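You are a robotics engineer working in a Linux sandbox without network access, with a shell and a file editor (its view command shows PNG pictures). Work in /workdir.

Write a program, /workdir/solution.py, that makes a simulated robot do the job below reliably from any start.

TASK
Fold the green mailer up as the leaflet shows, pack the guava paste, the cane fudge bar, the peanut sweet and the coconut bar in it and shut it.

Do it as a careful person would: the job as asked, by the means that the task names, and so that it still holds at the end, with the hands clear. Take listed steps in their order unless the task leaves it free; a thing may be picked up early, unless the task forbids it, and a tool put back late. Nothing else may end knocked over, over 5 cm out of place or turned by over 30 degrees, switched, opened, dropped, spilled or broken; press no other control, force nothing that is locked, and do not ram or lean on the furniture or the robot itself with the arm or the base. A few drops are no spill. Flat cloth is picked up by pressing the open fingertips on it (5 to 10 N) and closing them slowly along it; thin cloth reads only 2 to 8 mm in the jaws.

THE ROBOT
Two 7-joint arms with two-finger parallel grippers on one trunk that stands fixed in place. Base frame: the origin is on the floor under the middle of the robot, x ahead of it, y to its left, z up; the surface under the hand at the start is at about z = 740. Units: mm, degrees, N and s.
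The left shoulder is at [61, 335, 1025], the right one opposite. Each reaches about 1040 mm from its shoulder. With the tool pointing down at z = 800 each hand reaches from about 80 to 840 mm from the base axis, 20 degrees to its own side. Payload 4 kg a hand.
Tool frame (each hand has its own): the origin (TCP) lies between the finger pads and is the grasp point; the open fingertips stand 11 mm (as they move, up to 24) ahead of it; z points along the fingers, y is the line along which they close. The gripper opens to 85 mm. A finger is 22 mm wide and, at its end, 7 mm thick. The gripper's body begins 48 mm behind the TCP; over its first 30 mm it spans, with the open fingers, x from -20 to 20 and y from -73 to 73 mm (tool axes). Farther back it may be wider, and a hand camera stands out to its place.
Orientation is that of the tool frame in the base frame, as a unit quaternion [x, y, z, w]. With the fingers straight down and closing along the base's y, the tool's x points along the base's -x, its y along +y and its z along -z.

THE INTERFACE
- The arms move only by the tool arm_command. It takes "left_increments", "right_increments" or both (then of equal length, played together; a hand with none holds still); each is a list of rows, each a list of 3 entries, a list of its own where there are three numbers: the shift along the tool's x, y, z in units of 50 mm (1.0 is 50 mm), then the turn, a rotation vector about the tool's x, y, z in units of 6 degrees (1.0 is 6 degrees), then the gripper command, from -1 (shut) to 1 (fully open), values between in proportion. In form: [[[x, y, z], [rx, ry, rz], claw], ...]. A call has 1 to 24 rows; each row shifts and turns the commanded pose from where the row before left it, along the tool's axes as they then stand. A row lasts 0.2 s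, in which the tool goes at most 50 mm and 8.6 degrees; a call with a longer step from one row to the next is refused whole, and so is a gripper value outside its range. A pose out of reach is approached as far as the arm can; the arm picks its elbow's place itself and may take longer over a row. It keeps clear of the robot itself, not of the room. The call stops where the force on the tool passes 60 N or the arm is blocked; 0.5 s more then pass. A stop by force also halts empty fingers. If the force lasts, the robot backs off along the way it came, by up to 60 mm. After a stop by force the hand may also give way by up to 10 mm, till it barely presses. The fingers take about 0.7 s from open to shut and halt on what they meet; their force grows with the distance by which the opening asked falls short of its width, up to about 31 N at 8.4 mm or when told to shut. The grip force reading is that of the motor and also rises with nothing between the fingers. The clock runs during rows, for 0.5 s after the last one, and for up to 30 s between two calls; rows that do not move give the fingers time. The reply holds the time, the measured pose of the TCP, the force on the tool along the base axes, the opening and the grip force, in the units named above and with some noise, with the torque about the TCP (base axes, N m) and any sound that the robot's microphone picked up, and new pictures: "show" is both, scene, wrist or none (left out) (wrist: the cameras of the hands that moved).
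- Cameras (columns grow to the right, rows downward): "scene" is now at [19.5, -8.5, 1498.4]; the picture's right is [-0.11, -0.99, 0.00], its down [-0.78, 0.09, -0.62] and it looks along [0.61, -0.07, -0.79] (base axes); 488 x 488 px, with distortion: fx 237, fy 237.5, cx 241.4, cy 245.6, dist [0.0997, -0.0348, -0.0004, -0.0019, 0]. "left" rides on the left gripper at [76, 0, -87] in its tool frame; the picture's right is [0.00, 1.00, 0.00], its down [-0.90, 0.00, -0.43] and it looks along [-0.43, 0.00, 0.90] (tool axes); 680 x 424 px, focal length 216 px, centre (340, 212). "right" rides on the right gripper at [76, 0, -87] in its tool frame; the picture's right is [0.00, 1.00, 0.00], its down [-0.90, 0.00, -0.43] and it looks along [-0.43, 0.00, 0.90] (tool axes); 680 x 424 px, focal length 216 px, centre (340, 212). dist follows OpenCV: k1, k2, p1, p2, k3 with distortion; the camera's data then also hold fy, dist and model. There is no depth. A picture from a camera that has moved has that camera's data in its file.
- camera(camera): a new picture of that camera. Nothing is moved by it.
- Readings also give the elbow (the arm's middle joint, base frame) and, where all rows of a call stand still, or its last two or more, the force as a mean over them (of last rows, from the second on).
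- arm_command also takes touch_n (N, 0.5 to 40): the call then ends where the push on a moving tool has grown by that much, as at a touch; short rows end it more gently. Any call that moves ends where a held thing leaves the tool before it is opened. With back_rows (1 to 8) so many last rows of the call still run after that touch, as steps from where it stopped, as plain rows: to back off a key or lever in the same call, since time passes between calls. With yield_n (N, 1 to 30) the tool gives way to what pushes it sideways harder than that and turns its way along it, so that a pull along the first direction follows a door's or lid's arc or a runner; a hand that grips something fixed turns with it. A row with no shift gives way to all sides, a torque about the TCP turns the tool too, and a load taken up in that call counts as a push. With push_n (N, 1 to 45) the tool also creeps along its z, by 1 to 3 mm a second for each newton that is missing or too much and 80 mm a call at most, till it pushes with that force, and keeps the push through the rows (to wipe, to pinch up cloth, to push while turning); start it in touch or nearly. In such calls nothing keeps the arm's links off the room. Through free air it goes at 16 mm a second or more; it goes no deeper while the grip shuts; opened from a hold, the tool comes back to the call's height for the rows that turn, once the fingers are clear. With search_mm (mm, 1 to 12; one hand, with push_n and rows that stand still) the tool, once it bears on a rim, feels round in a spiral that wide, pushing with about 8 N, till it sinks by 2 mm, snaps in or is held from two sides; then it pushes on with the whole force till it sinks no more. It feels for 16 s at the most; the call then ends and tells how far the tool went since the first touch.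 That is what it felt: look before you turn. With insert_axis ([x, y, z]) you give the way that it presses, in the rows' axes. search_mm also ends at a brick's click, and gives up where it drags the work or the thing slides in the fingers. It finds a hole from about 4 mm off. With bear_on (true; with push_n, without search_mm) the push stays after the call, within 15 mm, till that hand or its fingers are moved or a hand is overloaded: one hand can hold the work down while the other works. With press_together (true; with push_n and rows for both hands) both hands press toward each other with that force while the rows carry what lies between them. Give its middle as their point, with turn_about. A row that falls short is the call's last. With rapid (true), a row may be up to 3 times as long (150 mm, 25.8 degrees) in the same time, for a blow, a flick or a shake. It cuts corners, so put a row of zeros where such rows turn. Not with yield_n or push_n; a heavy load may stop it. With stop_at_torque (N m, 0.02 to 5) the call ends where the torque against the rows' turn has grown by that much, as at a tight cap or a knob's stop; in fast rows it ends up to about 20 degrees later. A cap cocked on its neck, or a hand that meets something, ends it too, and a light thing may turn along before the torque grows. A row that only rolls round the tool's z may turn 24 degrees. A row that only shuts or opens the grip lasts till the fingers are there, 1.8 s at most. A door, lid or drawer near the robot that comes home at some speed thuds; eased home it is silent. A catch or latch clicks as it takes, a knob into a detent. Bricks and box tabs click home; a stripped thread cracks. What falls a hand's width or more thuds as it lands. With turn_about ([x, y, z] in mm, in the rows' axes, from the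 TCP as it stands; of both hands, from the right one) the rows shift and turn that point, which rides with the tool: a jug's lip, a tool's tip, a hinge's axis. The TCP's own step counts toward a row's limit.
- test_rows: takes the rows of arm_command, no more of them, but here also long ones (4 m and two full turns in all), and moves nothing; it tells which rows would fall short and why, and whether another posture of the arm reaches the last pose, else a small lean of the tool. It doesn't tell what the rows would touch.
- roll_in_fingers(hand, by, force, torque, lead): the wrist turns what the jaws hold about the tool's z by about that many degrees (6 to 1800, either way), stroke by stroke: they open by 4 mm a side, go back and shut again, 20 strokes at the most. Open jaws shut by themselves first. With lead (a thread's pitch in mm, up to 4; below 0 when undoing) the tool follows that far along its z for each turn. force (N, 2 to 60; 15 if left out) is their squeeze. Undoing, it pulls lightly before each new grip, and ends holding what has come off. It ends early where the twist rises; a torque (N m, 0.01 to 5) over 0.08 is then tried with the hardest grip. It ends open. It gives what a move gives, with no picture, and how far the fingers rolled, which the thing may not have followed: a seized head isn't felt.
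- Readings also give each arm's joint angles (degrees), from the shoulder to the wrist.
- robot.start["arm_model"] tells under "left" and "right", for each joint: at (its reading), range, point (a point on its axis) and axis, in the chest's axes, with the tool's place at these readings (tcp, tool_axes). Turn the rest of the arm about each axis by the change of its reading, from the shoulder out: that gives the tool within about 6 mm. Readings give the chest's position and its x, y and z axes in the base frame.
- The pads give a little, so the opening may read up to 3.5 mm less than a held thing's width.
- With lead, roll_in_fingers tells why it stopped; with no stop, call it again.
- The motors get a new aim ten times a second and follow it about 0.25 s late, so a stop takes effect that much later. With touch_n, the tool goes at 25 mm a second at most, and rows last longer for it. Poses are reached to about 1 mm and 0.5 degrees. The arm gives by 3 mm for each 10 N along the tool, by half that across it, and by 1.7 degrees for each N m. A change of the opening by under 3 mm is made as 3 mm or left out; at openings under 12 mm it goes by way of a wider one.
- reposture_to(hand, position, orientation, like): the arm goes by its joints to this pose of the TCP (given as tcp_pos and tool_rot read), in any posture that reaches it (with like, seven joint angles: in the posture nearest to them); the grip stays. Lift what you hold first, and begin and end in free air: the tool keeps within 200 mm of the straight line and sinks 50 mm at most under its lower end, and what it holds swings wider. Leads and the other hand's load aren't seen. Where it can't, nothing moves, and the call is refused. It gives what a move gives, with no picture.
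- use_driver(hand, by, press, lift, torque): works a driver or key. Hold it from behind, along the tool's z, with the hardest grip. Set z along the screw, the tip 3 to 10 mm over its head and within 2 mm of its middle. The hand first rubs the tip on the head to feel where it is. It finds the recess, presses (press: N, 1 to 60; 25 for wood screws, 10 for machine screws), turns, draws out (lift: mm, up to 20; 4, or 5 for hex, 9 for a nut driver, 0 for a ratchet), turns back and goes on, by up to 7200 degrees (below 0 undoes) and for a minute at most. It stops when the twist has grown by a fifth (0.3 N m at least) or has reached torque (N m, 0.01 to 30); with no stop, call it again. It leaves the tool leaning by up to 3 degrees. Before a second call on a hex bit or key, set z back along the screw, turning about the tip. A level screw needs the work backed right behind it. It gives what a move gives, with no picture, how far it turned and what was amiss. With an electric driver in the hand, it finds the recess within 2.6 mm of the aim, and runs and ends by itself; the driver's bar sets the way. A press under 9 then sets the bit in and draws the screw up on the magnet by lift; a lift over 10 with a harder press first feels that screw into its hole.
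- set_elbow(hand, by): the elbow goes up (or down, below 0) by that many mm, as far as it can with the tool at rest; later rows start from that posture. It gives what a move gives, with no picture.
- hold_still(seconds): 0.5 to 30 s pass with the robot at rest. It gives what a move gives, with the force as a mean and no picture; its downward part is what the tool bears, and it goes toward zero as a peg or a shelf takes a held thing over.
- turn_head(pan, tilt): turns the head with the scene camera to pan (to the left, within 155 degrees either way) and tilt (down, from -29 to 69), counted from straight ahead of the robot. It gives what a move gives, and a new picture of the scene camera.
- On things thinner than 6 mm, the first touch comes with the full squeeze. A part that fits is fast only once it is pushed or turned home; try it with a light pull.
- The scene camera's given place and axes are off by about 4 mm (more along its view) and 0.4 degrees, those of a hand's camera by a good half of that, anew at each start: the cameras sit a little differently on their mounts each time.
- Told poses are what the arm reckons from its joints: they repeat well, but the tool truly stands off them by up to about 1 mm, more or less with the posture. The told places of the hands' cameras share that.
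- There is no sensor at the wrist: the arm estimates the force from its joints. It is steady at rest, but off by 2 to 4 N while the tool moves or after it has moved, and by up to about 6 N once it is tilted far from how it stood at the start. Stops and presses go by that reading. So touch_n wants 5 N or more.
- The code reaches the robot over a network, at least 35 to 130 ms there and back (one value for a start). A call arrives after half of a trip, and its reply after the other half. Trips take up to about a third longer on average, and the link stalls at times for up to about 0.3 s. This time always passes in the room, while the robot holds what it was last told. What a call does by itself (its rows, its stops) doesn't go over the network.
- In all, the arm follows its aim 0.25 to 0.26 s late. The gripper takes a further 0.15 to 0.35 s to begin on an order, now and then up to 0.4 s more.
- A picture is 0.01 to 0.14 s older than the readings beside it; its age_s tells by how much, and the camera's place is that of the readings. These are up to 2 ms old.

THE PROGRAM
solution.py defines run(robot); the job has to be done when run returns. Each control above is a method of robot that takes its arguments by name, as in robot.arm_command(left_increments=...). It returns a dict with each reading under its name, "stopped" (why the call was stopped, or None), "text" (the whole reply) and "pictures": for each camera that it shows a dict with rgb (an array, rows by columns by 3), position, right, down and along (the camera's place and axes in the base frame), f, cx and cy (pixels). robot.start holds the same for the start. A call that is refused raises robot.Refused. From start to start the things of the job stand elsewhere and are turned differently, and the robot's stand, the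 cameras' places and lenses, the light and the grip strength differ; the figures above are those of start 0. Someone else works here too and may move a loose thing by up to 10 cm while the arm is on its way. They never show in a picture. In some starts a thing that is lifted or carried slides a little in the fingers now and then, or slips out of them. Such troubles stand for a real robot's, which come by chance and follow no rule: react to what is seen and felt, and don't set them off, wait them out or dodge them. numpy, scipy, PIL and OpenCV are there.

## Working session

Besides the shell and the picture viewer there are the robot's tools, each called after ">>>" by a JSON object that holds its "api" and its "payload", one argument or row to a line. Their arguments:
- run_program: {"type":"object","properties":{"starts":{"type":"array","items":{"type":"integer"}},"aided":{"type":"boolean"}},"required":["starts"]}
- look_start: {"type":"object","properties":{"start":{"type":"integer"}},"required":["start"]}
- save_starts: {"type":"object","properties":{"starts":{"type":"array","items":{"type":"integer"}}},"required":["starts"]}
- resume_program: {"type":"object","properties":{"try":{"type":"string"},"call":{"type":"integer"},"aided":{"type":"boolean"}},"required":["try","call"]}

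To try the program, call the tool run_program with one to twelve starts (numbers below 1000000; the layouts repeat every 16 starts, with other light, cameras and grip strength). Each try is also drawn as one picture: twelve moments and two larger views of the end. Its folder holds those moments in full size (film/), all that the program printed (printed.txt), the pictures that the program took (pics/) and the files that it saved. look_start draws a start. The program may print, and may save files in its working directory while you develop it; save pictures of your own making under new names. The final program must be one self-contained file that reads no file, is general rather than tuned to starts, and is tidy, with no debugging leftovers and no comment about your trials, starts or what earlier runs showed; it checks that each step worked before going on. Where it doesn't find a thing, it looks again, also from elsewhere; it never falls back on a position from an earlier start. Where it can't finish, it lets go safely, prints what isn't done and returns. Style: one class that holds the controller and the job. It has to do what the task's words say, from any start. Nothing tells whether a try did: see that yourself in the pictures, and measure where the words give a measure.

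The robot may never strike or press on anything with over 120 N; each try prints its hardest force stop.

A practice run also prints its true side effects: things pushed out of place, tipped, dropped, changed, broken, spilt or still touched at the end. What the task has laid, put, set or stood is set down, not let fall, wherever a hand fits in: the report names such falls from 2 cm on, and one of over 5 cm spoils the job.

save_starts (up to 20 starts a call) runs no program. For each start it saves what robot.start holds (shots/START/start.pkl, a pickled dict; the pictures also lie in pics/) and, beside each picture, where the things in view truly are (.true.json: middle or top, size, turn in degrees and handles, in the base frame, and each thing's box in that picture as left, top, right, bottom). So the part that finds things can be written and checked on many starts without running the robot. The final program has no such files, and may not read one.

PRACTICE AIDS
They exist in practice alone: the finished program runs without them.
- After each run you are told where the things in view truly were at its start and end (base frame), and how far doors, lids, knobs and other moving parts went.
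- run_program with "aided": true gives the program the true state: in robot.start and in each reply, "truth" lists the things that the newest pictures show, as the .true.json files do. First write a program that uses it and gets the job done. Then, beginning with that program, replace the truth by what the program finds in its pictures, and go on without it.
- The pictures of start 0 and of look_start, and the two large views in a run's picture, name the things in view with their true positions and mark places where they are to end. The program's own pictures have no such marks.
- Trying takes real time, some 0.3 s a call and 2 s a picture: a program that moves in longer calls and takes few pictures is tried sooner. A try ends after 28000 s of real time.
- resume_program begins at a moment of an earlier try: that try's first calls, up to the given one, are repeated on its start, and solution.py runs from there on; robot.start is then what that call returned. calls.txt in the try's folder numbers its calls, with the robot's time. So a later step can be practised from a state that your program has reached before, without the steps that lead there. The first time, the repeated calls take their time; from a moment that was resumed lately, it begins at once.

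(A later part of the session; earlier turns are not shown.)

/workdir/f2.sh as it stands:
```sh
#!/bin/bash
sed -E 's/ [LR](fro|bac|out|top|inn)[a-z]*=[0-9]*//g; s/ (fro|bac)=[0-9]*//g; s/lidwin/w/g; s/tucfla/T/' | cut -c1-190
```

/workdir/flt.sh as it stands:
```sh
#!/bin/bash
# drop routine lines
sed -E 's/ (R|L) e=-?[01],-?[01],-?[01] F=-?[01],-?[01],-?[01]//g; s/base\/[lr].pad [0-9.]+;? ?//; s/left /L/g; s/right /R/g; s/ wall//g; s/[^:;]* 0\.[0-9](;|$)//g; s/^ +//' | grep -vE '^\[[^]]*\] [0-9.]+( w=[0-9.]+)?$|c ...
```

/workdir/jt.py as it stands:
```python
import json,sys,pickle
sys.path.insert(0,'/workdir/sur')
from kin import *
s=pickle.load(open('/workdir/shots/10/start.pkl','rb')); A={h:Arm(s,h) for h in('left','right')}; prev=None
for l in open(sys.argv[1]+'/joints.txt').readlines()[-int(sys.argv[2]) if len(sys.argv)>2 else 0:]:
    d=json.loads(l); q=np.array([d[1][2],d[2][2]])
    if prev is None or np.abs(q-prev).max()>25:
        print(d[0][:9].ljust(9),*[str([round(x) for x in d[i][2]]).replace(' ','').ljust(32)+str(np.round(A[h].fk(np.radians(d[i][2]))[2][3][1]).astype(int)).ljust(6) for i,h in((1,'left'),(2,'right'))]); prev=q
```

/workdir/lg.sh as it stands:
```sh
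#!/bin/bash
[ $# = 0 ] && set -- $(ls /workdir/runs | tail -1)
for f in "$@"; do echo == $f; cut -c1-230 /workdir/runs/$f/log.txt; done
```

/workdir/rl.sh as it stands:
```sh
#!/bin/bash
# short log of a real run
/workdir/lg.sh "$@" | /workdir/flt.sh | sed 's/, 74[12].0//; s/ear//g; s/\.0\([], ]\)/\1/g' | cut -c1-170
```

>>> {"api": "resume_program", "payload": {
  "try": "020_start10",
  "call": 122,
  "aided": true
}}

```text
start 10: the program ran to its end; ended at 375 s after 61 calls; force stops 0; side effects: none; picture: runs/021_start10/film.png
truly, at the start (base frame, mm): green mailer middle [569.0, -45.0, 741.0], turned -87.0 degrees; guava paste middle [524.0, 336.0, 750.0], turned -89.0 degrees; green mailer inside top [573.0, -44.0, 743.0], turned -87.0 degrees; cane fudge bar middle [772.0, 323.0, 750.0], turned -90.0 degrees; peanut sweet middle [505.0, -361.0, 749.0], turned 149.0 degrees; coconut bar middle [772.0, -266.0, 749.0], turned 136.0 degrees; green mailer right front ear middle [494.0, -163.0, 741.0], turned to -0.0 degrees (shut 90.0, open 0.0); green mailer right inner wall middle [580.0, -231.0, 741.0], turned to 0.0 degrees (shut 90.0, open 0.0); green mailer right wall top middle [578.0, -199.0, 741.0], turned to 0.0 degrees (shut 90.0, open 0.0); green mailer right outer wall middle [576.0, -167.0, 741.0], turned to -0.0 degrees (shut 90.0, open 0.0); green mailer left inner wall middle [559.0, 142.0, 741.0], turned to 0.0 degrees (shut 90.0, open 0.0); green mailer right back ear middle [657.0, -154.0, 741.0], turned to 0.0 degrees (shut 90.0, open 0.0); green mailer front wall middle [487.0, -49.0, 741.0], turned to 0.0 degrees (shut 90.0, open 0.0); green mailer left wall top middle [561.0, 110.0, 741.0], turned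 to 0.0 degrees (shut 90.0, open 0.0); green mailer left front ear middle [482.0, 64.0, 741.0], turned to -0.0 degrees (shut 90.0, open 0.0); green mailer left outer wall middle [563.0, 78.0, 741.0], turned to -0.0 degrees (shut 90.0, open 0.0)
truly, at the end (base frame, mm): green mailer middle [599.0, -11.0, 741.0], turned -101.0 degrees; guava paste middle [592.0, 31.0, 771.0], turned 180.0 degrees; green mailer inside top [603.0, -12.0, 743.0], turned -101.0 degrees; cane fudge bar middle [593.0, -31.0, 771.0], turned 180.0 degrees; peanut sweet middle [592.0, -27.0, 752.0], turned 180.0 degrees; coconut bar middle [592.0, 33.0, 752.0], turned 180.0 degrees; green mailer right lid wing middle [631.0, -123.0, 853.0], turned to 6.4 degrees (shut 90.0, open 0.0); green mailer right wall top middle [582.0, -100.0, 799.0], turned to 93.9 degrees (shut 90.0, open 0.0); green mailer right outer wall middle [581.0, -103.0, 771.0], turned to 89.5 degrees (shut 90.0, open 0.0); green mailer left lid wing middle [672.0, 80.0, 853.0], turned to 1.3 degrees (shut 90.0, open 0.0); green mailer right inner wall middle [583.0, -96.0, 771.0], turned to 85.4 degrees (shut 90.0, open 0.0); green mailer left wall top middle [616.0, 77.0, 799.0], turned to 91.2 degrees (shut 90.0, open 0.0); green mailer tuck flap middle [653.0, -22.0, 930.0], turned to -0.0 degrees (shut 90.0, open 0.0); green mailer left outer wall middle [617.0, 80.0, 771.0], turned to 89.5 degrees (shut 90.0, open 0.0); green mailer left inner wall middle [615.0, 73.0, 771.0], turned to 88.1 degrees (shut 90.0, open 0.0); green mailer lid middle [653.0, -22.0, 852.0], turned to 0.1 degrees (shut 90.0, open 0.0)
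truly, parts that move: green mailer right front ear turns from 90 (shut) to 0 (open) degrees: -0 at the start, -0 to 90.1 on the way, 89.5 at the end; green mailer right inner wall turns from 90 (shut) to 0 (open) degrees: 0 at the start, 0 to 100.6 on the way, 85.4 at the end; green mailer right wall top turns from 90 (shut) to 0 (open) degrees: 0 at the start, -0.1 to 98.6 on the way, 93.9 at the end; green mailer right outer wall turns from 90 (shut) to 0 (open) degrees: -0 at the start, -0 to 90.4 on the way, 89.5 at the end; green mailer left inner wall turns from 90 (shut) to 0 (open) degrees: 0 at the start, 0 to 88.1 on the way, 88.1 at the end; green mailer right back ear turns from 90 (shut) to 0 (open) degrees: 0 at the start, 0 to 90.6 on the way, 89.5 at the end; green mailer front wall turns from 90 (shut) to 0 (open) degrees: 0 at the start, 0 to 89.4 on the way, 89.4 at the end; green mailer left wall top turns from 90 (shut) to 0 (open) degrees: 0 at the start, 0 to 93.8 on the way, 91.2 at the end
```

```bash
cd /workdir; ./rl.sh | ./f2.sh | grep -v '^=' ; python3 jt.py runs/021_start10; tail -1 runs/021_start10/calls.txt
```

```text
resumed 250.5 250.5 [[-0.1, -0.5, -1.3], [-0.6, 0, 0.9]]
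[over] 251.7 L e=-0,-1,0 F=2,-2,-0 w=36.7
[pinch] 254.3 L e=-1,-0,1 F=1,-2,-0 w=9.7
[b] 255.1 L e=-0,-0,5 F=1,-3,6 w=9.7
[lift] 255.9 L e=-0,-1,1 F=2,-1,-2 w=9.7
[carry] 257.1 L e=-1,-0,2 F=1,-1,3 w=9.7
[open] 259.3 L e=-1,0,1 F=2,-0,1 w=40.8
[up] 260.5 L e=-1,-1,-0 F=1,-2,-3 w=40.5
[] 262.9 R e=-1,0,-0 F=0,-1,-2 L e=0,-1,0 F=2,0,-1 w=40.5
[posture] 274.1 R e=0,-0,-0 F=1,-1,-2
[posture] 283 L e=0,0,-0 F=2,-1,-0 w=40.5
[over coconut bar] 285 R e=-0,-0,-0 F=1,-3,-1 w=70.5
[down] 286.8 R e=0,-0,-1 F=0,-2,-2 w=70.5
[grip] 290 R e=0,0,-0 F=-0,-3,-2 w=34.0
grip force 18.5
[lift] 291.5 R e=-0,-0,-1 F=0,-2,-2 w=34.0
[carry] 295.6 R e=-0,0,-0 F=-1,-1,-3 w=34.0
[lower] 296.9 R e=0,-0,-0 F=-0,-1,-2 w=34.0
[set] 298.1 R e=-2,1,7 F=1,-3,8 w=34.0
[open] 300.3 R e=-2,1,7 F=1,-1,-0 w=41.3
[up] 301.7 R e=-0,-0,-0 F=1,-1,-2 w=41.3
[out] 304.3 R e=-1,-0,-2 F=0,-2,-2 w=41.3
[([592, 33, 752], 180.0)]
[over peanut sweet] 306 R e=-0,-1,-1 F=0,-2,-3 w=69.9
[down] 308.6 R e=-0,-1,-0 F=-0,-3,-1 w=69.9
[grip] 311.6 R e=0,-0,-0 F=-1,-2,-2 w=38.1
grip force 18.9
[lift] 313.7 R e=-0,-0,-1 F=-1,-2,-3 w=38.1
[carry] 317.5 R e=-0,-0,-2 F=-0,-1,-2 w=38.1
[lower] 318.9 R e=-0,-1,-1 F=0,-2,-3 w=38.1
[set] 320.1 R e=-0,-1,0 F=-0,-2,2 w=38.1
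[open] 322.6 R e=0,-1,-2 F=-0,-2,-2 w=45.1
[up] 324 R e=-0,-1,-1 F=0,-2,-3 w=45.1
[out] 326.4 R e=-1,-1,-2 F=0,-1,-2 w=45.1
[([592, -27, 752], 180.0)]
[over guava paste] 329.6 L e=0,-0,0 F=2,-0,0 w=70.7
[down] 331.4 L e=0,0,-1 F=3,-1,-1 w=70.5
[grip] 334.4 L e=0,0,-0 F=2,-0,-2 w=39.7
grip force 5.7
[lift] 335.8 L e=1,0,-0 F=1,-1,-2 w=39.7
[carry] 340.1 L e=0,-0,-1 F=2,1,-1 w=39.7
[set] 342.8 L e=0,-0,0 F=2,1,2 w=39.7
[open] 344.4 L e=0,-0,0 F=2,0,2 w=47.2
[up] 345.8 L e=0,-0,-0 F=2,-0,-1 w=47.2
[out] 347.4 L e=0,-0,-1 F=3,1,-1 w=47.2
[([592, 31, 771], 180.0)]
[over cane fudge bar] 351.1 L e=0,-0,-1 F=3,-2,-2 w=69.9
[down] 353 L e=1,0,-1 F=2,-1,1 w=69.9
[grip] 355.8 L e=1,-0,-1 F=2,-1,0 w=37.5
grip force 5.1
[lift] 357.4 L e=0,0,1 F=2,-1,-2 w=37.5
[lower] 364.2 L e=1,0,-1 F=2,-0,-0 w=37.5
[set] 367 L e=1,-0,-0 F=2,0,3 w=37.3
[open] 368.8 L e=1,-0,-1 F=2,0,-1 w=44.8
[up] 370.2 L e=0,0,-1 F=2,1,-2 w=44.8
[out] 372.8 L e=2,0,-2 F=2,-0,-0 w=44.8
[([593, -31, 771], 180.0)]
[park] 375 R e=-0,-1,-2 F=-0,-1,-0 w=45.1 L e=1,0,-2 F=2,0,-1 w=44.8
over      [44,44,31,84,155,-58,-7]        130    [48,24,27,109,153,-48,-6]       -208  
posture   [30,39,32,86,157,-62,8]         202    [-27,47,-66,79,43,81,142]       -477  
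posture   [-27,48,-67,78,44,82,141]       479    [-27,47,-66,79,43,81,142]       -477  
over coco [-27,48,-67,78,44,81,141]       479    [-2,65,-44,40,50,80,110]        -351  
carry     [-27,48,-67,78,44,81,141]       479    [14,58,-54,70,57,69,110]        -251  
out       [-27,48,-67,78,44,81,141]       479    [-23,45,-60,99,55,56,123]       -453  
down      [-27,48,-67,78,44,81,141]       479    [-26,45,-39,118,72,35,83]       -466  
carry     [-27,48,-67,78,44,81,141]       479    [7,54,-53,79,56,64,110]         -295  
out       [-27,48,-67,78,44,81,141]       478    [-23,44,-59,99,54,55,123]       -449  
over guav [-16,39,-38,96,40,62,51]        408    [-22,44,-59,99,54,55,123]       -448  
carry     [6,55,-54,79,57,65,110]         300    [-22,44,-59,99,54,55,123]       -448  
out       [-24,46,-62,99,56,56,122]       458    [-22,44,-59,99,54,55,123]       -449  
over cane [4,76,-33,8,44,99,83]           305    [-22,44,-59,99,54,55,123]       -448  
carry     [15,58,-53,70,57,68,110]        248    [-22,44,-59,99,54,55,123]       -449  
out       [-23,46,-61,99,56,56,122]       455    [-22,44,-59,99,54,55,123]       -448  
183 375.0 s arm_command
```

```bash
cd /workdir; ./rl.sh | ./f2.sh | grep -E '^=|coconut|set|open|out|up' | cut -c1-70 | sed -n 3,32p; ls runs/021_start10/pics/*.png | xargs -n1 basename | tr '\n' ' '
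```

```text
[open] 259.3 L e=-1,0,1 F=2,-0,1 w=40.8
[up] 260.5 L e=-1,-1,-0 F=1,-2,-3 w=40.5
= [590, 0] -90 Lw=1 lid=1
= [590, 0] -90 Lw=1 lid=1
[over coconut bar] 285 R e=-0,-0,-0 F=1,-3,-1 w=70.5
= [605, -16] -101 Rw=6 Lw=1
= [605, -16] -101 Rw=6 Lw=1
[set] 298.1 R e=-2,1,7 F=1,-3,8 w=34.0
[open] 300.3 R e=-2,1,7 F=1,-1,-0 w=41.3
[up] 301.7 R e=-0,-0,-0 F=1,-1,-2 w=41.3
= [599, -11] -101 Lw=1
[out] 304.3 R e=-1,-0,-2 F=0,-2,-2 w=41.3
= [599, -11] -101 Lw=1 Rw=6
= [599, -11] -101 Lw=1 Rw=6
[set] 320.1 R e=-0,-1,0 F=-0,-2,2 w=38.1
[open] 322.6 R e=0,-1,-2 F=-0,-2,-2 w=45.1
[up] 324 R e=-0,-1,-1 F=0,-2,-3 w=45.1
= [599, -11] -101 Rw=6 Lw=1
[out] 326.4 R e=-1,-1,-2 F=0,-1,-2 w=45.1
= [599, -11] -101 Rw=6
= [599, -11] -101 Rw=6
[set] 342.8 L e=0,-0,0 F=2,1,2 w=39.7
[open] 344.4 L e=0,-0,0 F=2,0,2 w=47.2
[up] 345.8 L e=0,-0,-0 F=2,-0,-1 w=47.2
= [599, -11] -101 Lw=1 Rw=6
[out] 347.4 L e=0,-0,-1 F=3,1,-1 w=47.2
= [599, -11] -101 Rw=6 Lw=1
= [599, -11] -101 Rw=6 Lw=1
[set] 367 L e=1,-0,-0 F=2,0,3 w=37.3
[open] 368.8 L e=1,-0,-1 F=2,0,-1 w=44.8
154_left.png 154_scene.png 159_left.png 161_left.png 161_scene.png 162_scene.png 167_right.png 168_scene.png 169_right.png 172_right.png 178_right.png 180_scene.png 181_right.png 182_right.png 185_right.png 191_right.png 193_scene.png 194_left.png 195_left.png 198_left.png 204_left.png 206_scene.png 207_left.png 208_left.png 211_left.png 217_left.png 219_scene.png 
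```

```bash
cd /workdir; ls; ls dev runs; cat dev/core.py
```

```text
dev
f2.sh
flt.sh
jt.py
lg.sh
mk.sh
mont.py
pics
rl.sh
runs
sg.sh
shots
solution.py
start0
sur
tmp
dev:
core.py
e1.py
e2.py
e3.py
e4.py
e5.py
e6.py
e7.py
e8.py
lib.py
r1.py
r2.py
r3.py
r4.py
r5.py
r6.py
r7.py
r8.py
steps.py
vis.py

runs:
002_start1
003_start10
004_start10
005_start10
005_start9
006_start10
006_start26
006_start42
006_start58
007_start10
007_start26
008_start10
008_start26
008_start42
008_start58
009_start10
010_start10
011_start10
012_start10
013_start10
014_start10
015_start10
015_start26
016_start10
017_start10
018_start10
019_start10
020_start10
021_start10
import numpy as np, cv2, time, json, pickle, os, builtins
from scipy.spatial.transform import Rotation as Rot
HAND={1:'right',-1:'left'}
TABLE=740.
START=int(os.getcwd().split('start')[-1].split('_')[0]) if 'start' in os.getcwd() else 0
def log(*a):
    with open('log.txt','a') as f: builtins.print(*a,file=f)
def unit(v):
    v=np.asarray(v,float); return v/np.linalg.norm(v)
def rot(axis,deg): return Rot.from_rotvec(unit(axis)*np.radians(deg)).as_matrix()
def sind(a): return np.sin(np.radians(a))
def cosd(a): return np.cos(np.radians(a))
UP=np.array([0.,0,1])
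class Core:
    def __init__(s,robot):
        s.r=robot; s.last=robot.start; s.sur=type(robot).__name__=='Sim'
        s.grip={k:s.width(k) for k in HAND}; s.cmd={k:s.pose(k) for k in HAND}; s.ang={}; s.c=np.zeros(3); s.R=np.eye(3); s.states=[]; s.T0=time.time()
    def keep(s):
        s.states.append((s.last['time_s'],dict(s.cmd),dict(s.grip),s.c,s.R,dict(s.ang))); pickle.dump(s.states,open('state.pkl','wb'))
    def resume(s,d):
        S=pickle.load(open(f'/workdir/{d}/state.pkl','rb')); t=s.last['time_s']; i=max(range(len(S)),key=lambda i:(-round(abs(S[i][0]-t),1),i)); s.states=S[:i+1]
        _,s.cmd,s.grip,s.c,s.R,s.ang=S[i]; log('resumed',t,S[i][0],[np.round(s.pose(k)[0]-s.cmd[k][0],1).tolist() for k in HAND])
    def width(s,k): return min(85.,float(s.last[HAND[k]+'_gripper_width']))
    def pose(s,k): return np.array(s.last[HAND[k]+'_tcp_pos'],float),Rot.from_quat(s.last[HAND[k]+'_tool_rot']).as_matrix()
    def track(s,k,way,step,turn):
        p,R=s.cmd[k]; g=s.grip[k]; out=[]
        for w in way:
            q,Q,G=(*w,None,None)[:3]
            q=p if q is None else np.asarray(q,float); Q=R if Q is None else Q; g=g if G is None else G
            rv=Rot.from_matrix(R.T@Q).as_rotvec(degrees=True)
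            n=max(1,int(np.ceil(max(np.linalg.norm(q-p)/step,np.linalg.norm(rv)/(turn*2.8 if np.hypot(*rv[:2])<1e-6 else turn))-1e-6)))
            out+=[(p+(q-p)*i/n,R@Rot.from_rotvec(rv*i/n,degrees=True).as_matrix(),g) for i in range(1,n+1)]
            p,R=q,Q
        return out or [(p,R,g)]
    def row(s,k,q,Q,g):
        p,R=s.cmd[k]; s.cmd[k]=(q,Q); s.grip[k]=g
        return [np.round(R.T@(q-p)/50,6).tolist(),np.round(Rot.from_matrix(R.T@Q).as_rotvec(degrees=True)/6,6).tolist(),float(np.clip(g/42.5-1,-1,1))]
    def go(s,ways,step=45,turn=8,hold=0,tag='',see=None,**kw):
        T={k:s.track(k,w,step,turn) for k,w in ways.items()}
        m=max(map(len,T.values()))+hold
        for v in T.values(): v+=[v[-1]]*(m-len(v))
        for i in range(0,m,24):
            a={HAND[k]+'_increments':[s.row(k,*x) for x in v[i:i+24]] for k,v in T.items()}
            if see and i+24>=m: a['show']=see
            s.last=s.r.arm_command(**a,**kw)
            if s.last['stopped']: break
            if i+24<m: s.notes()
        s.report(tag,T)
        if s.last['stopped'] or 'short by' in s.last['text']:
            old=dict(s.cmd); s.cmd={k:s.pose(k) for k in HAND}
            if 'held thing' in s.last['text']:
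                n=i+int(s.last['text'].split('stopped in row ')[1].split()[0])-1
                return s.go({k:T[k][n:] if k in T else [old[k]] for k in HAND},step=max(step,25),turn=turn,tag=tag+'+',see=see,**kw)
        if see or (s.sur and tag.endswith('!')): s.truth()
        s.keep()
        return s.last
    def mv(s,k,*way,**kw): return s.go({k:way},**kw)
    def posture(s,k,p,R,like):
        s.last=s.r.reposture_to(hand=HAND[k],position=list(map(float,p)),orientation=Rot.from_matrix(R).as_quat().tolist(),like=like); s.cmd[k]=(np.array(p,float),R); s.report('posture',[k]); s.keep()
    def wait(s,t): s.last=s.r.hold_still(seconds=t); s.keep()
    def notes(s):
        for l in s.last['text'].split('\n'):
            if l and not l.startswith(('left_','right_','time_s','chest','head','left joints','right joints')): log('    >>',l)
    def report(s,tag,ks):
        L=s.last; o=[]; f=lambda v:','.join(f'{x:.0f}' for x in v)
        for k in ks:
            h=HAND[k]; p,R=s.pose(k); e=s.R.T@(p-s.cmd[k][0]); a=np.linalg.norm(Rot.from_matrix(R@s.cmd[k][1].T).as_rotvec(degrees=True))
            o.append(f"{h[0].upper()} e={f(e)} F={f(s.R.T@L[h+'_force'])}"+(f' a={a:.0f}' if a>1.5 else '')+(f" w={L[h+'_gripper_width']}" if s.grip[k] or L[h+'_gripper_width']>1 else ''))
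        log(f"[{tag}] {L['time_s']}",*o); s.notes()
        with open('joints.txt','a') as f_: builtins.print(json.dumps([tag]+[[L[h+'_tcp_pos'],L[h+'_tool_rot'],L[h+'_joint angles']] for h in('left','right')]),file=f_)
    def truth(s,L=None):
        o=[]; s.true=None
        for t in (L or s.last).get('truth') or []:
            if t['name']=='green mailer': s.true=t; o.append(f"{t['centre']} {t['yaw']}"+(f" tilt {t['tilt']}" if t['tilt'] else ''))
            elif 'now' in t:
                n=''.join(w[0].upper() if w in('left','right') else w[:3] for w in t['name'][13:].split() if w!='wall'); s.ang[n]=t['now']
                if abs(t['now'])>.6: o.append(f"{n}={t['now']:.0f}")
        log('      =',' '.join(o))
    def place(s,c,yaw): s.c=np.array([c[0],c[1],TABLE]); s.R=rot(UP,yaw)
    def look(s,cam='scene'):
        s.truth(s.r.camera(camera=cam) if cam else None)
        for c in('left','right'):
            if not s.true: s.truth(s.r.camera(camera=c))
        s.place(s.true['centre'],s.true['yaw']); s.keep()
    def snap(s,tag='',*views,**k):
        if s.sur: s.r.snap(tag,views or None,**k)
    def at(s,u,v,w): return s.c+s.R@np.array([u,v,w],float)
    def lean(s,k,tilt=0,toward=0,yaw=0):
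        """Tool orientation for hand k: the wrist leans by tilt toward an azimuth (0 outward, 90 to the lid)."""
        d=np.array([k*cosd(toward),sind(toward),0])
        return s.R@rot(np.cross(UP,d),tilt)@rot(UP,k*yaw)@np.array([[0,-1,0],[-1,0,0],[0,0,-1.]])
    def touch(s,point,into,R,opening=0):
        """TCP pose at which the fingertips touch the plane through point (box frame) going along into."""
        n=s.R@unit(into); t=R.T@n; z=tip_reach(opening)
        out=11*abs(t[0])+max((opening/2+7)*abs(t[1]),(opening/2+12)*abs(t[1])-6*t[2])
        return s.at(*point)-R[:,2]*z-n*out,R,opening
def tip_reach(w): return np.sqrt(57.5**2-(w/2-5.5)**2)-33.
```

```bash
cd /workdir; cat dev/steps.py; cat dev/r6.py; cat dev/r8.py; cat dev/r4.py
```

```text
class Job(Core):
    def press(s,k,u,v,R,depth=18,above=30,**kw):
        s.mv(k,s.touch((u,v,above),-UP,R),s.touch((u,v,8),-UP,R),tag='to hold')
        s.mv(k,s.touch((u,v,2.5-depth),-UP,R),step=10,tag='hold',**kw)
    def rise(s,k,by): return (s.cmd[k][0]+UP*by,)
    def slide(s,c,yaw,u=125):
        R={k:s.lean(k,0,0,0) for k in HAND}
        two=lambda w:{k:[(s.at(u*k,10,w+24.2),R[k],0)] for k in HAND}
        s.go(two(25),tag='over'); s.go(two(-6),step=12,tag='press')
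        for i in range(4):
            d=np.r_[c,TABLE]-s.c; a=yaw-np.degrees(np.arctan2(s.R[1,0],s.R[0,0]))
            if np.linalg.norm(d)<4 and abs(a)<1.5: break
            Q=rot(UP,a*1.1); s.go({k:[(s.c+d*1.1+Q@(s.cmd[k][0]-s.c),)] for k in HAND},step=15,tag='slide',see='scene'); s.place(s.true['centre'],s.true['yaw'])
        s.go({k:[s.rise(k,50)] for k in HAND},tag='up')
    def back_wall(s):
        RL=s.lean(-1,20,-90); RR=s.lean(1,62,10,-80); R2=s.lean(1,50,30,-60); R3=s.lean(1,30,30,-30)
        s.go({-1:[s.touch((-15,-97,30),-UP,RL)],1:[s.touch((175,190,70),-UP,RR),s.touch((160,186,4),-UP,RR)]},tag='a')
        s.mv(-1,s.touch((-15,-97,-11),-UP,RL),step=8,tag='seesaw',see='both')
        s.mv(1,s.touch((108,176,4),-UP,RR),step=25,tag='under')
        RH=s.lean(-1,57,-75,15)
        s.mv(-1,s.touch((-15,-97,30),-UP,RL),step=15,tag='let down!')
        s.press(-1,-42,-20,RH,above=40); s.look(); s.snap('held',(0,3))
        def arc(a,u,r,R): n=np.array([0,-sind(a),cosd(a)]); return s.touch(np.array([u,54+r*cosd(a),1.25+r*sind(a)])-1.25*n,n,R)
        s.mv(1,*[arc(a,105,128,RR) for a in(20,35,50)],step=15,tag='50',see='wrist')
        s.mv(1,arc(65,108,128,RR),arc(80,108,126,RR),arc(95,108,122,R2),step=20,tag='95',see='wrist'); s.snap('95')
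        s.mv(1,arc(105,85,100,R2),arc(115,60,70,R3),arc(122,45,50,R3),arc(130,45,46,R3),arc(145,45,46,R3),arc(159,45,46,R3),step=15,tag='140',see='both'); s.snap('140',(90,3))
        s.wait(16)
        s.mv(1,arc(120,45,46,R3),arc(100,70,46,R2),arc(85,125,50,R2),arc(70,175,60,R2),step=20,tag='off',see='both')
    def front_wall(s):
        RH=s.lean(-1,40,-5,0); RR=s.lean(1,35,-90,0)
        s.go({-1:[s.rise(-1,25),s.touch((-40,-10,40),-UP,s.lean(-1,35,-30)),s.touch((-50,17,30),-UP,RH)],1:[s.touch((230,40,110),-UP,s.lean(1,30,0)),s.touch((150,-80,110),-UP,s.lean(1,10,-90)),s.touch((28,-135,40),-UP,RR)]},tag='a')
        s.press(-1,-50,17,RH); s.look()
        def arc(a,r=44): n=np.array([0,sind(a),cosd(a)]); return s.touch(np.array([28,-54-r*cosd(a),1.25+r*sind(a)])-1.25*n,n,RR)
        P=lambda v,w:(s.at(28,v,w)-RR@[-11,0,24.2],RR)
        s.mv(1,P(-122,0),P(-100,-28),step=20,tag='below'); s.mv(1,P(-92,-28),P(-92,14),*[arc(a) for a in range(45,136,15)],arc(147),arc(157),step=12,tag='140',see='both'); s.snap('front',(0,3))
        s.wait(16)
        s.mv(1,*[arc(a) for a in(120,100,80,60)],step=20,tag='off',see='both')
    def ear(s,k,e,wall=88,top=174):
        """Ear on side k at end e (-1 front, 1 back)."""
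        up=np.array([0,e*cosd(wall),sind(wall)]); inn=np.array([0,-e*sind(wall),cosd(wall)]); out=np.array([k,0,0.])
        def arc(a):
            d=out*cosd(a)+inn*sind(a); n=inn*cosd(a)-out*sind(a); I=lambda *y:np.interp(a,[0,60,100,160],y)
            R=s.lean(k,I(50,45,35,28),I(12,0,-20,-45)) if e>0 else s.lean(k,I(21,25,25,22),I(-70,-25,0,20))
            return s.touch(np.array([89.5*k,54*e,1.25])+up*I(12,16,16,11)+d*I(38,38,38,36)-1.25*n,n,R)
        a0=arc(-36); s.mv(k,(a0[0]+s.R@[k*70*(e>0),0,75],*a0[1:]),(a0[0]+s.R@[k*45*(e>0),0,8],),a0,tag='to ear')
        s.mv(k,*[arc(a) for a in range(0,91,15)],step=15,tag='90',see='wrist')
        s.mv(k,*[arc(a) for a in range(105,top,15)],arc(top),step=15,tag='top',hold=5,see='both'); s.snap(f'ear {e}',(0,89),span=320)
        s.mv(k,*[arc(a) for a in range(top-25,64,-25)],arc(60),step=20,tag='off',see='both')
        s.mv(k,(s.cmd[k][0]+s.R@[k*45,0,10],),s.rise(k,60),tag='up'); s.look()
    def square(s,k):
        R=s.lean(k,20); F=lambda v,w:(s.at(70*k,v,w)-R[:,2]*24,R,0); B=lambda u,v,w:(s.at(u*k,v,w)-R[:,2]*24,R,0)
        s.mv(k,F(-95,90),F(-95,35),tag='to front'); s.mv(k,F(-64,35),step=10,tag='push',see='both'); s.mv(k,F(-90,35),step=10,tag='off',see='wrist')
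        s.mv(k,B(175,-70,135),B(175,115,135),B(108,115,135),tag='to back'); s.mv(k,B(108,58,135),step=15,tag='push',see='both'); s.mv(k,B(108,100,135),step=15,tag='off',see='both')
        s.mv(k,B(175,100,135),B(200,0,135),tag='away')
    def hold(s,k,u=28,v=3):
        s.mv(k,s.rise(k,max(0,TABLE+(40 if abs((s.R.T@(s.cmd[k][0]-s.c))[0])<80 else 110)-s.cmd[k][0][2])),tag='up')
        R=s.lean(k,18,-25,0); s.press(k,u*k,v,R,above=70,depth=17); s.look()
    def clear(s,k):
        s.mv(k,(s.cmd[k][0]-s.cmd[k][1][:,2]*110,),s.touch((200*k,-10,130),-UP,s.lean(k,15)),tag='clear')
    def tip(s,k,u,h,lean,w,off,v):
        R=s.lean(k,lean); inward=R[:,1]*np.sign(-k*(s.R.T@R[:,1])[0])
        return s.at(u*k,v,h)-R[:,2]*tip_reach(w)-inward*(w/2+off),R,w
    def side(s,k,v=-12):
        R0=s.lean(k,40)
        P=lambda u,w:(s.at(u*k,-45,w)-R0[:,2]*24.2,R0,0)
        s.mv(k,P(250,70),P(240,-12),P(224,-28),step=30,tag='below')
        arc=lambda a,r,lean,w,v=v:s.tip(k,93+r*cosd(a)+1.25*sind(a),1.25+r*sind(a)-1.25*cosd(a),lean,w,7,v)
        s.mv(k,P(204,-28),P(200,15),arc(20,102,40,0,-38),arc(35,102,40,0,-28),arc(50,104,40,0,-20),arc(65,107,45,0),arc(80,109,48,0),arc(90,109,50,0),step=15,tag='90',see='wrist'); s.snap('side',(0,3))
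        s.mv(k,arc(90,109,50,48),hold=2,step=9,tag='open',see='wrist'); s.snap('side',(0,3))
        s.roll(k,v)
    def roll(s,k,v=-12,W=48):
        tip=lambda u,h,lean,w,off=0:s.tip(k,u,h,lean,w,off,v)
        over=lambda a,r,lean,w=W:tip(93-r*sind(a),59+r*cosd(a),lean,w,7)
        s.mv(k,over(15,49,46),over(30,47,39),over(45,45,31),over(60,43,22),over(75,42,14),tip(56,59,8,W),tip(56,48,4,W),step=10,tag='o110'); s.snap('side',(0,3))
        s.mv(k,tip(55,35,0,44),tip(56,23,0,41),step=6,hold=1,tag='o140',see='wrist'); s.snap('side',(0,3))
        s.mv(k,tip(62,16,0,34),tip(69,12,0,26),step=4,tag='o160',hold=2,see='wrist'); s.snap('side',(0,3))
        s.mv(k,tip(77,11,0,18),step=4,tag='o170',hold=2,see='wrist'); s.snap('side',(0,3))
        s.mv(k,tip(89.5,10,0,0),step=5,hold=4,tag='squeeze',see='wrist'); s.snap('side',(0,3))
    def seat(s,k):
        s.mv(k,(None,None,44),hold=4,tag='release',see='wrist')
        s.mv(k,s.rise(k,72),tag='up')
        R=s.lean(k,10); P=lambda w:(s.at(88*k,-8,w)-R[:,2]*24.2,R,0)
        s.mv(k,P(80),hold=3,tag='over'); s.mv(k,P(64),P(56),P(49),step=8,hold=2,tag='seat',see='wrist'); s.mv(k,P(80),tag='off',see='wrist')
    def wall(s,k,h,w): return s.at(89.5*k,-8,h+24),s.lean(k),w
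    def pinch(s,k):
        s.mv(k,s.wall(k,85,36),hold=2,tag='over'); s.mv(k,s.wall(k,35,36),s.wall(k,35,0),step=25,hold=3,tag='pinch'); s.mv(k,s.wall(k,31,0),tag='bear')
    def carry(s,k,c,yaw=-90):
        P=lambda h,w:s.wall(k,h,w)
        s.mv(k,P(40,0),tag='lift'); s.place(c,yaw); s.mv(k,P(40,0),P(34,0),step=25,tag='carry',see='wrist')
        s.mv(k,P(34,40),hold=4,tag='open'); s.mv(k,P(130,40),tag='up',see='both')
    SW={'coconut bar':(68,34,18,-29,0),'peanut sweet':(58,38,18,27,0),'guava paste':(66,40,20,-31,18),'cane fudge bar':(64,38,20,30,18)}
    def find(s,name,k):
        for c in(HAND[k],'scene'):
            for t in s.r.camera(camera=c)['truth']:
                if t['name']==name: return np.array(t['centre']),t['yaw']
    def pack(s,name,k,grip=3):
        L,W,H,u,z=s.SW[name]; c,yaw=s.find(name,k)
        yaw=(yaw+k*35+90)%180-90-k*35
        Q=rot(UP,yaw)@np.diag([-1.,1,-1]); tilt=rot([0,1,0],-12); reach=tip_reach(W)
        def P(c,Q,h,w): R=Q@tilt; return np.r_[c[:2],TABLE+h+2]-R[:,2]*reach+Q[:,0]*3,R,w
        s.mv(k,P(c,Q,110,70),tag='over '+name,see='wrist'); s.mv(k,P(c,Q,30,70),P(c,Q,3,70),step=25,tag='down')
        s.mv(k,P(c,Q,3,W+6),P(c,Q,3,W+6),P(c,Q,3,W+6),P(c,Q,3,W-grip),hold=3,tag='grip'); log('      grip force',s.last[HAND[k]+'_gripper_force'])
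        s.mv(k,P(c,Q,100,None),step=25,tag='lift',see='wrist'); B=s.lean(k); d=s.at(u,2,0)
        s.mv(k,P(s.at(k*190,-20,0),B,100,None),P(d,B,100,None),step=30,tag='carry'); s.mv(k,P(d,B,20+z,None),step=20,tag='lower'); s.mv(k,P(d,B,5.5+z,None),step=6,tag='set')
        s.mv(k,P(d,B,5.5+z,W+7),hold=3,tag='open'); s.mv(k,P(d,B,100,None),step=25,tag='up',see='wrist'); s.snap('pack',(0,3),(90,3))
        s.mv(k,P(s.at(k*230,-20,0),B,120,None),tag='out')
        log('      ',[(t['centre'],t['yaw']) for t in s.r.camera(camera='scene')['truth'] if t['name']==name])
    def lid(s,th):
        return np.array([0,54,59.25]),np.array([0,-sind(th),cosd(th)]),np.array([0,-cosd(th),-sind(th)])
    def frame(s,x,z): return s.R@np.column_stack([x,np.cross(z,x),z])
    def park(s):
        s.go({k:[(np.r_[s.cmd[k][0][:2],max(900,s.cmd[k][0][2])],),([500,-280*k,1000],s.lean(k))] for k in HAND},tag='park')
    def wing(s,k,b,th,t=68,w=0):
        H,a,d=s.lid(th); r=np.array([k*cosd(b),0,0])+d*sind(b); R=s.frame(-r,-a)
        return s.at(*(H+[83*k,0,0]+r*26+a*(t+24))),R,w
    def wings(s,top=56):
        P=s.wing; both=lambda f,**kw:s.go({k:f(k) for k in HAND},**kw)
        for k in HAND: s.posture(k,P(k,0,0,125)[0]+s.R@[110*k,-40,0],P(k,0,0)[1],[-25,70,-92,65,68,97,40])
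        both(lambda k:[P(k,0,0,125,40)],tag='over wings',see='both')
        both(lambda k:[P(k,0,0,68,40),P(k,0,0)],step=20,hold=4,tag='pinch',see='wrist')
        both(lambda k:[P(k,b,0) for b in np.linspace(0,93,9)[1:]],turn=6,tag='fold',see='wrist')
        both(lambda k:[P(k,93,t) for t in np.linspace(0,top,9)[1:]]+[P(k,90,top)],turn=4,tag='lid',hold=2,see='both'); s.snap('lid',(90,3),(40,25))
    def unwing(s,k,th):
        s.mv(k,s.wing(k,90,th,68,16),hold=3,tag='open',see='wrist'); s.mv(k,s.wing(k,90,th,125,16),step=20,tag='back',see='both')
    def brace(s,th,back=0,up=0):
        H,e,d=s.lid(th-36); R=s.frame([1,0,0],-e)
        return s.at(*(H+[0,back,up]-d*11.5+e*(24.2-17))),R,0
    def tuck(s,th=56,top=95):
        def P(a,u=66,w=0):
            H,e,d=s.lid(th); r=e*cosd(a)+d*sind(a)
            return s.at(*(H+e*105+r*41+[u+24,0,0])),s.frame(-r,[-1,0,0]),w
        s.unwing(1,th)
        s.mv(1,(s.cmd[1][0]+s.R@[70,0,0],),P(0,130,50),tag='to tuck',see='both')
        s.mv(1,P(0,66,50),P(0),step=20,hold=4,tag='pinch',see='wrist')
        s.unwing(-1,th); B=s.brace(th,25,60)
        s.mv(-1,(s.cmd[-1][0]+s.R@[-70,0,0],),(s.at(-170,10,190),B[1],0),(B[0]+s.R@[-100,0,20],),B,tag='round')
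        s.mv(-1,s.brace(th,12,8),s.brace(th,1),step=15,tag='brace',see='both'); s.snap('tuck',(90,3),(40,25))
        s.mv(1,*[P(a) for a in np.linspace(0,top,13)[1:]],turn=2,hold=5,tag='roll',see='both'); s.snap('tuck',(90,3),(40,25))
        s.mv(1,*[P(a) for a in np.linspace(top,58,5)[1:]],turn=3,tag='unroll'); s.mv(1,P(58,66,24),hold=3,tag='open'); s.mv(1,P(58,130,24),tag='out',see='both')
    def corner(s,point,n,R):
        t=R.T@s.R@n; return s.at(*point)-R@[11*np.tanh(3*t[0]),7*np.tanh(3*t[1]),24.2],R,0
    def shut(s,th=56):
        RA=s.lean(1,58,-40,130); B=s.brace
        def A(th,a,r=45):
            H,e,d=s.lid(th); t=e*cosd(a)+d*sind(a); n=d*cosd(a)-e*sind(a); return s.corner(H+e*105+t*r-n*1.25,n,RA)
        s.mv(1,(s.at(150,-90,170),RA,0),A(th,10),tag='to shut')
        s.mv(1,*[A(th,a) for a in range(40,91,10)],A(th,100,42),A(th,110,39),A(th,120,37),step=8,tag='tuck in',see='both'); s.snap('shut',(90,3))
        s.go({1:[A(60,120,36),A(64,118,33),A(69,112,27)],-1:[B(60,1),B(64,1),B(69,1)]},step=12,tag='enter',see='both'); s.snap('shut',(90,3))
        s.mv(1,(s.cmd[1][0]+s.R@[15,-25,10],),(s.cmd[1][0]+s.R@[120,-30,30],),tag='A off',see='both')
        s.mv(-1,B(76,1),B(83,1),B(88,1),turn=3,tag='down',see='both'); s.snap('shut',(90,3))
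        s.mv(-1,B(80,10,25),B(56,0,60),tag='up',see='both')
        RP=B(56)[1]; Q=lambda h:s.corner((0,-44,h),-UP,RP)
        s.mv(-1,Q(110),Q(85),tag='over'); s.mv(-1,Q(60),Q(50),step=5,hold=5,tag='press',see='both'); s.mv(-1,s.rise(-1,100),hold=5,tag='end',see='both'); s.snap('shut',(90,3),(40,25))
def run(robot):
    j=Job(robot); j.resume('runs/020_start10')
    j.pinch(-1); j.carry(-1,(590,0)); j.look()
    j.go({k:[(j.at(230*k,-20,150),j.lean(k))] for k in HAND})
    for k in HAND: j.posture(k,j.at(280*k,-20,220),j.lean(k),[-35,38,-75,88,35,84,138])
    for n,k in zip(j.SW,(1,1,-1,-1)): j.pack(n,k)
    j.park()
def setup(r):
    r.load('/workdir/tmp/s_start10/packed.pkl')
def run(robot):
    j=Job(robot); j.look(None)
    j.park(); j.wings(); j.tuck(); j.shut()
def run(robot):
    j=Job(robot); j.look(None)
    j.slide((457,0),-90); j.back_wall(); j.front_wall()
    j.mv(1,j.rise(1,70),tag='up'); j.hold(-1); j.mv(1,j.touch((220,0,110),-UP,j.lean(1,30,0)),tag='round')
    j.ear(1,1); j.ear(1,-1); j.clear(-1); j.hold(1); j.ear(-1,1); j.ear(-1,-1); j.square(-1)
    j.clear(1); j.slide((427,0),-90,175); j.mv(-1,j.touch((-230,-10,130),-UP,j.lean(-1,15))); j.hold(1); j.side(-1)
    j.clear(1); j.look(); j.side(1)
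    j.go({k:[(None,None,25)] for k in HAND},hold=3,tag='release',see='both'); j.go({k:[j.rise(k,70)] for k in HAND},tag='up',see='both')
    if j.sur: robot.save('sides.pkl')
```

```bash
cd /workdir; cat rl.sh f2.sh sg.sh flt.sh mk.sh jt.py mont.py; ls runs/021_start10 runs/021_start10/pics | head -60; cat runs/021_start10/calls.txt | sed -n 120,145p | cut -c1-200; ls sur
```

```text
#!/bin/bash
# short log of a real run
/workdir/lg.sh "$@" | /workdir/flt.sh | sed 's/, 74[12].0//; s/ear//g; s/\.0\([], ]\)/\1/g' | cut -c1-170
#!/bin/bash
sed -E 's/ [LR](fro|bac|out|top|inn)[a-z]*=[0-9]*//g; s/ (fro|bac)=[0-9]*//g; s/lidwin/w/g; s/tucfla/T/' | cut -c1-190
#!/bin/bash
st=$1; shift
python3 /workdir/sur/go.py $st "$@"; cat /workdir/tmp/s_start$st/log.txt | grep -v '^ *>> *$' | cut -c1-260
#!/bin/bash
# drop routine lines
sed -E 's/ (R|L) e=-?[01],-?[01],-?[01] F=-?[01],-?[01],-?[01]//g; s/base\/[lr].pad [0-9.]+;? ?//; s/left /L/g; s/right /R/g; s/ wall//g; s/[^:;]* 0\.[0-9](;|$)//g; s/^ +//' | grep -vE '^\[[^]]*\] [0-9.]+( w=[0-9.]+)?$|contacts: *$' | { [ "$1" = n ] && cat || grep -v 'near:'; }
#!/bin/bash
cat "$@" > /workdir/solution.py
import json,sys,pickle
sys.path.insert(0,'/workdir/sur')
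from kin import *
s=pickle.load(open('/workdir/shots/10/start.pkl','rb')); A={h:Arm(s,h) for h in('left','right')}; prev=None
for l in open(sys.argv[1]+'/joints.txt').readlines()[-int(sys.argv[2]) if len(sys.argv)>2 else 0:]:
    d=json.loads(l); q=np.array([d[1][2],d[2][2]])
    if prev is None or np.abs(q-prev).max()>25:
        print(d[0][:9].ljust(9),*[str([round(x) for x in d[i][2]]).replace(' ','').ljust(32)+str(np.round(A[h].fk(np.radians(d[i][2]))[2][3][1]).astype(int)).ljust(6) for i,h in((1,'left'),(2,'right'))]); prev=q
import sys
from PIL import Image, ImageDraw
# mont.py out cols scale files...
out,cols,sc=sys.argv[1],int(sys.argv[2]),float(sys.argv[3]); fs=sys.argv[4:]
ims=[Image.open(f).convert('RGB') for f in fs]
ims=[i.resize((int(i.width*sc),int(i.height*sc)),Image.LANCZOS) for i in ims]
w=max(i.width for i in ims);h=max(i.height for i in ims)
W=Image.new('RGB',(w*cols,h*((len(ims)+cols-1)//cols)))
for k,i in enumerate(ims):
    d=ImageDraw.Draw(i); d.rectangle((0,0,110,12),fill='black'); d.text((2,0),fs[k].split('/')[-1],fill='yellow')
    W.paste(i,((k%cols)*w,(k//cols)*h))
W.save(out)
runs/021_start10:
calls.txt
film
film.png
joints.txt
log.txt
pics
printed.txt
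solution.py
state.pkl

runs/021_start10/pics:
154_left.json
154_left.png
154_scene.json
154_scene.png
159_left.json
159_left.png
161_left.json
161_left.png
161_scene.json
161_scene.png
162_scene.json
162_scene.png
167_right.json
167_right.png
168_scene.json
168_scene.png
169_right.json
169_right.png
172_right.json
172_right.png
178_right.json
178_right.png
180_scene.json
180_scene.png
181_right.json
181_right.png
182_right.json
182_right.png
185_right.json
185_right.png
191_right.json
191_right.png
193_scene.json
193_scene.png
194_left.json
194_left.png
195_left.json
195_left.png
198_left.json
198_left.png
204_left.json
204_left.png
206_scene.json
206_scene.png
207_left.json
207_left.png
208_left.json
208_left.png
120 246.9 s arm_command
121 249.1 s arm_command
122 250.5 s arm_command
123 251.7 s arm_command
124 254.3 s arm_command
125 255.1 s arm_command
126 255.9 s arm_command
127 257.1 s arm_command
128 259.3 s arm_command
129 260.5 s arm_command
130 260.6 s camera
131 262.9 s arm_command
132 274.1 s reposture_to
133 283.0 s reposture_to
134 283.1 s camera
135 283.2 s camera
136 285.0 s arm_command
137 286.8 s arm_command
138 290.0 s arm_command
139 291.5 s arm_command
140 295.6 s arm_command
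141 296.9 s arm_command
142 298.1 s arm_command
143 300.3 s arm_command
144 301.7 s arm_command
145 304.3 s arm_command
go.py
kin.py
sim.py
```

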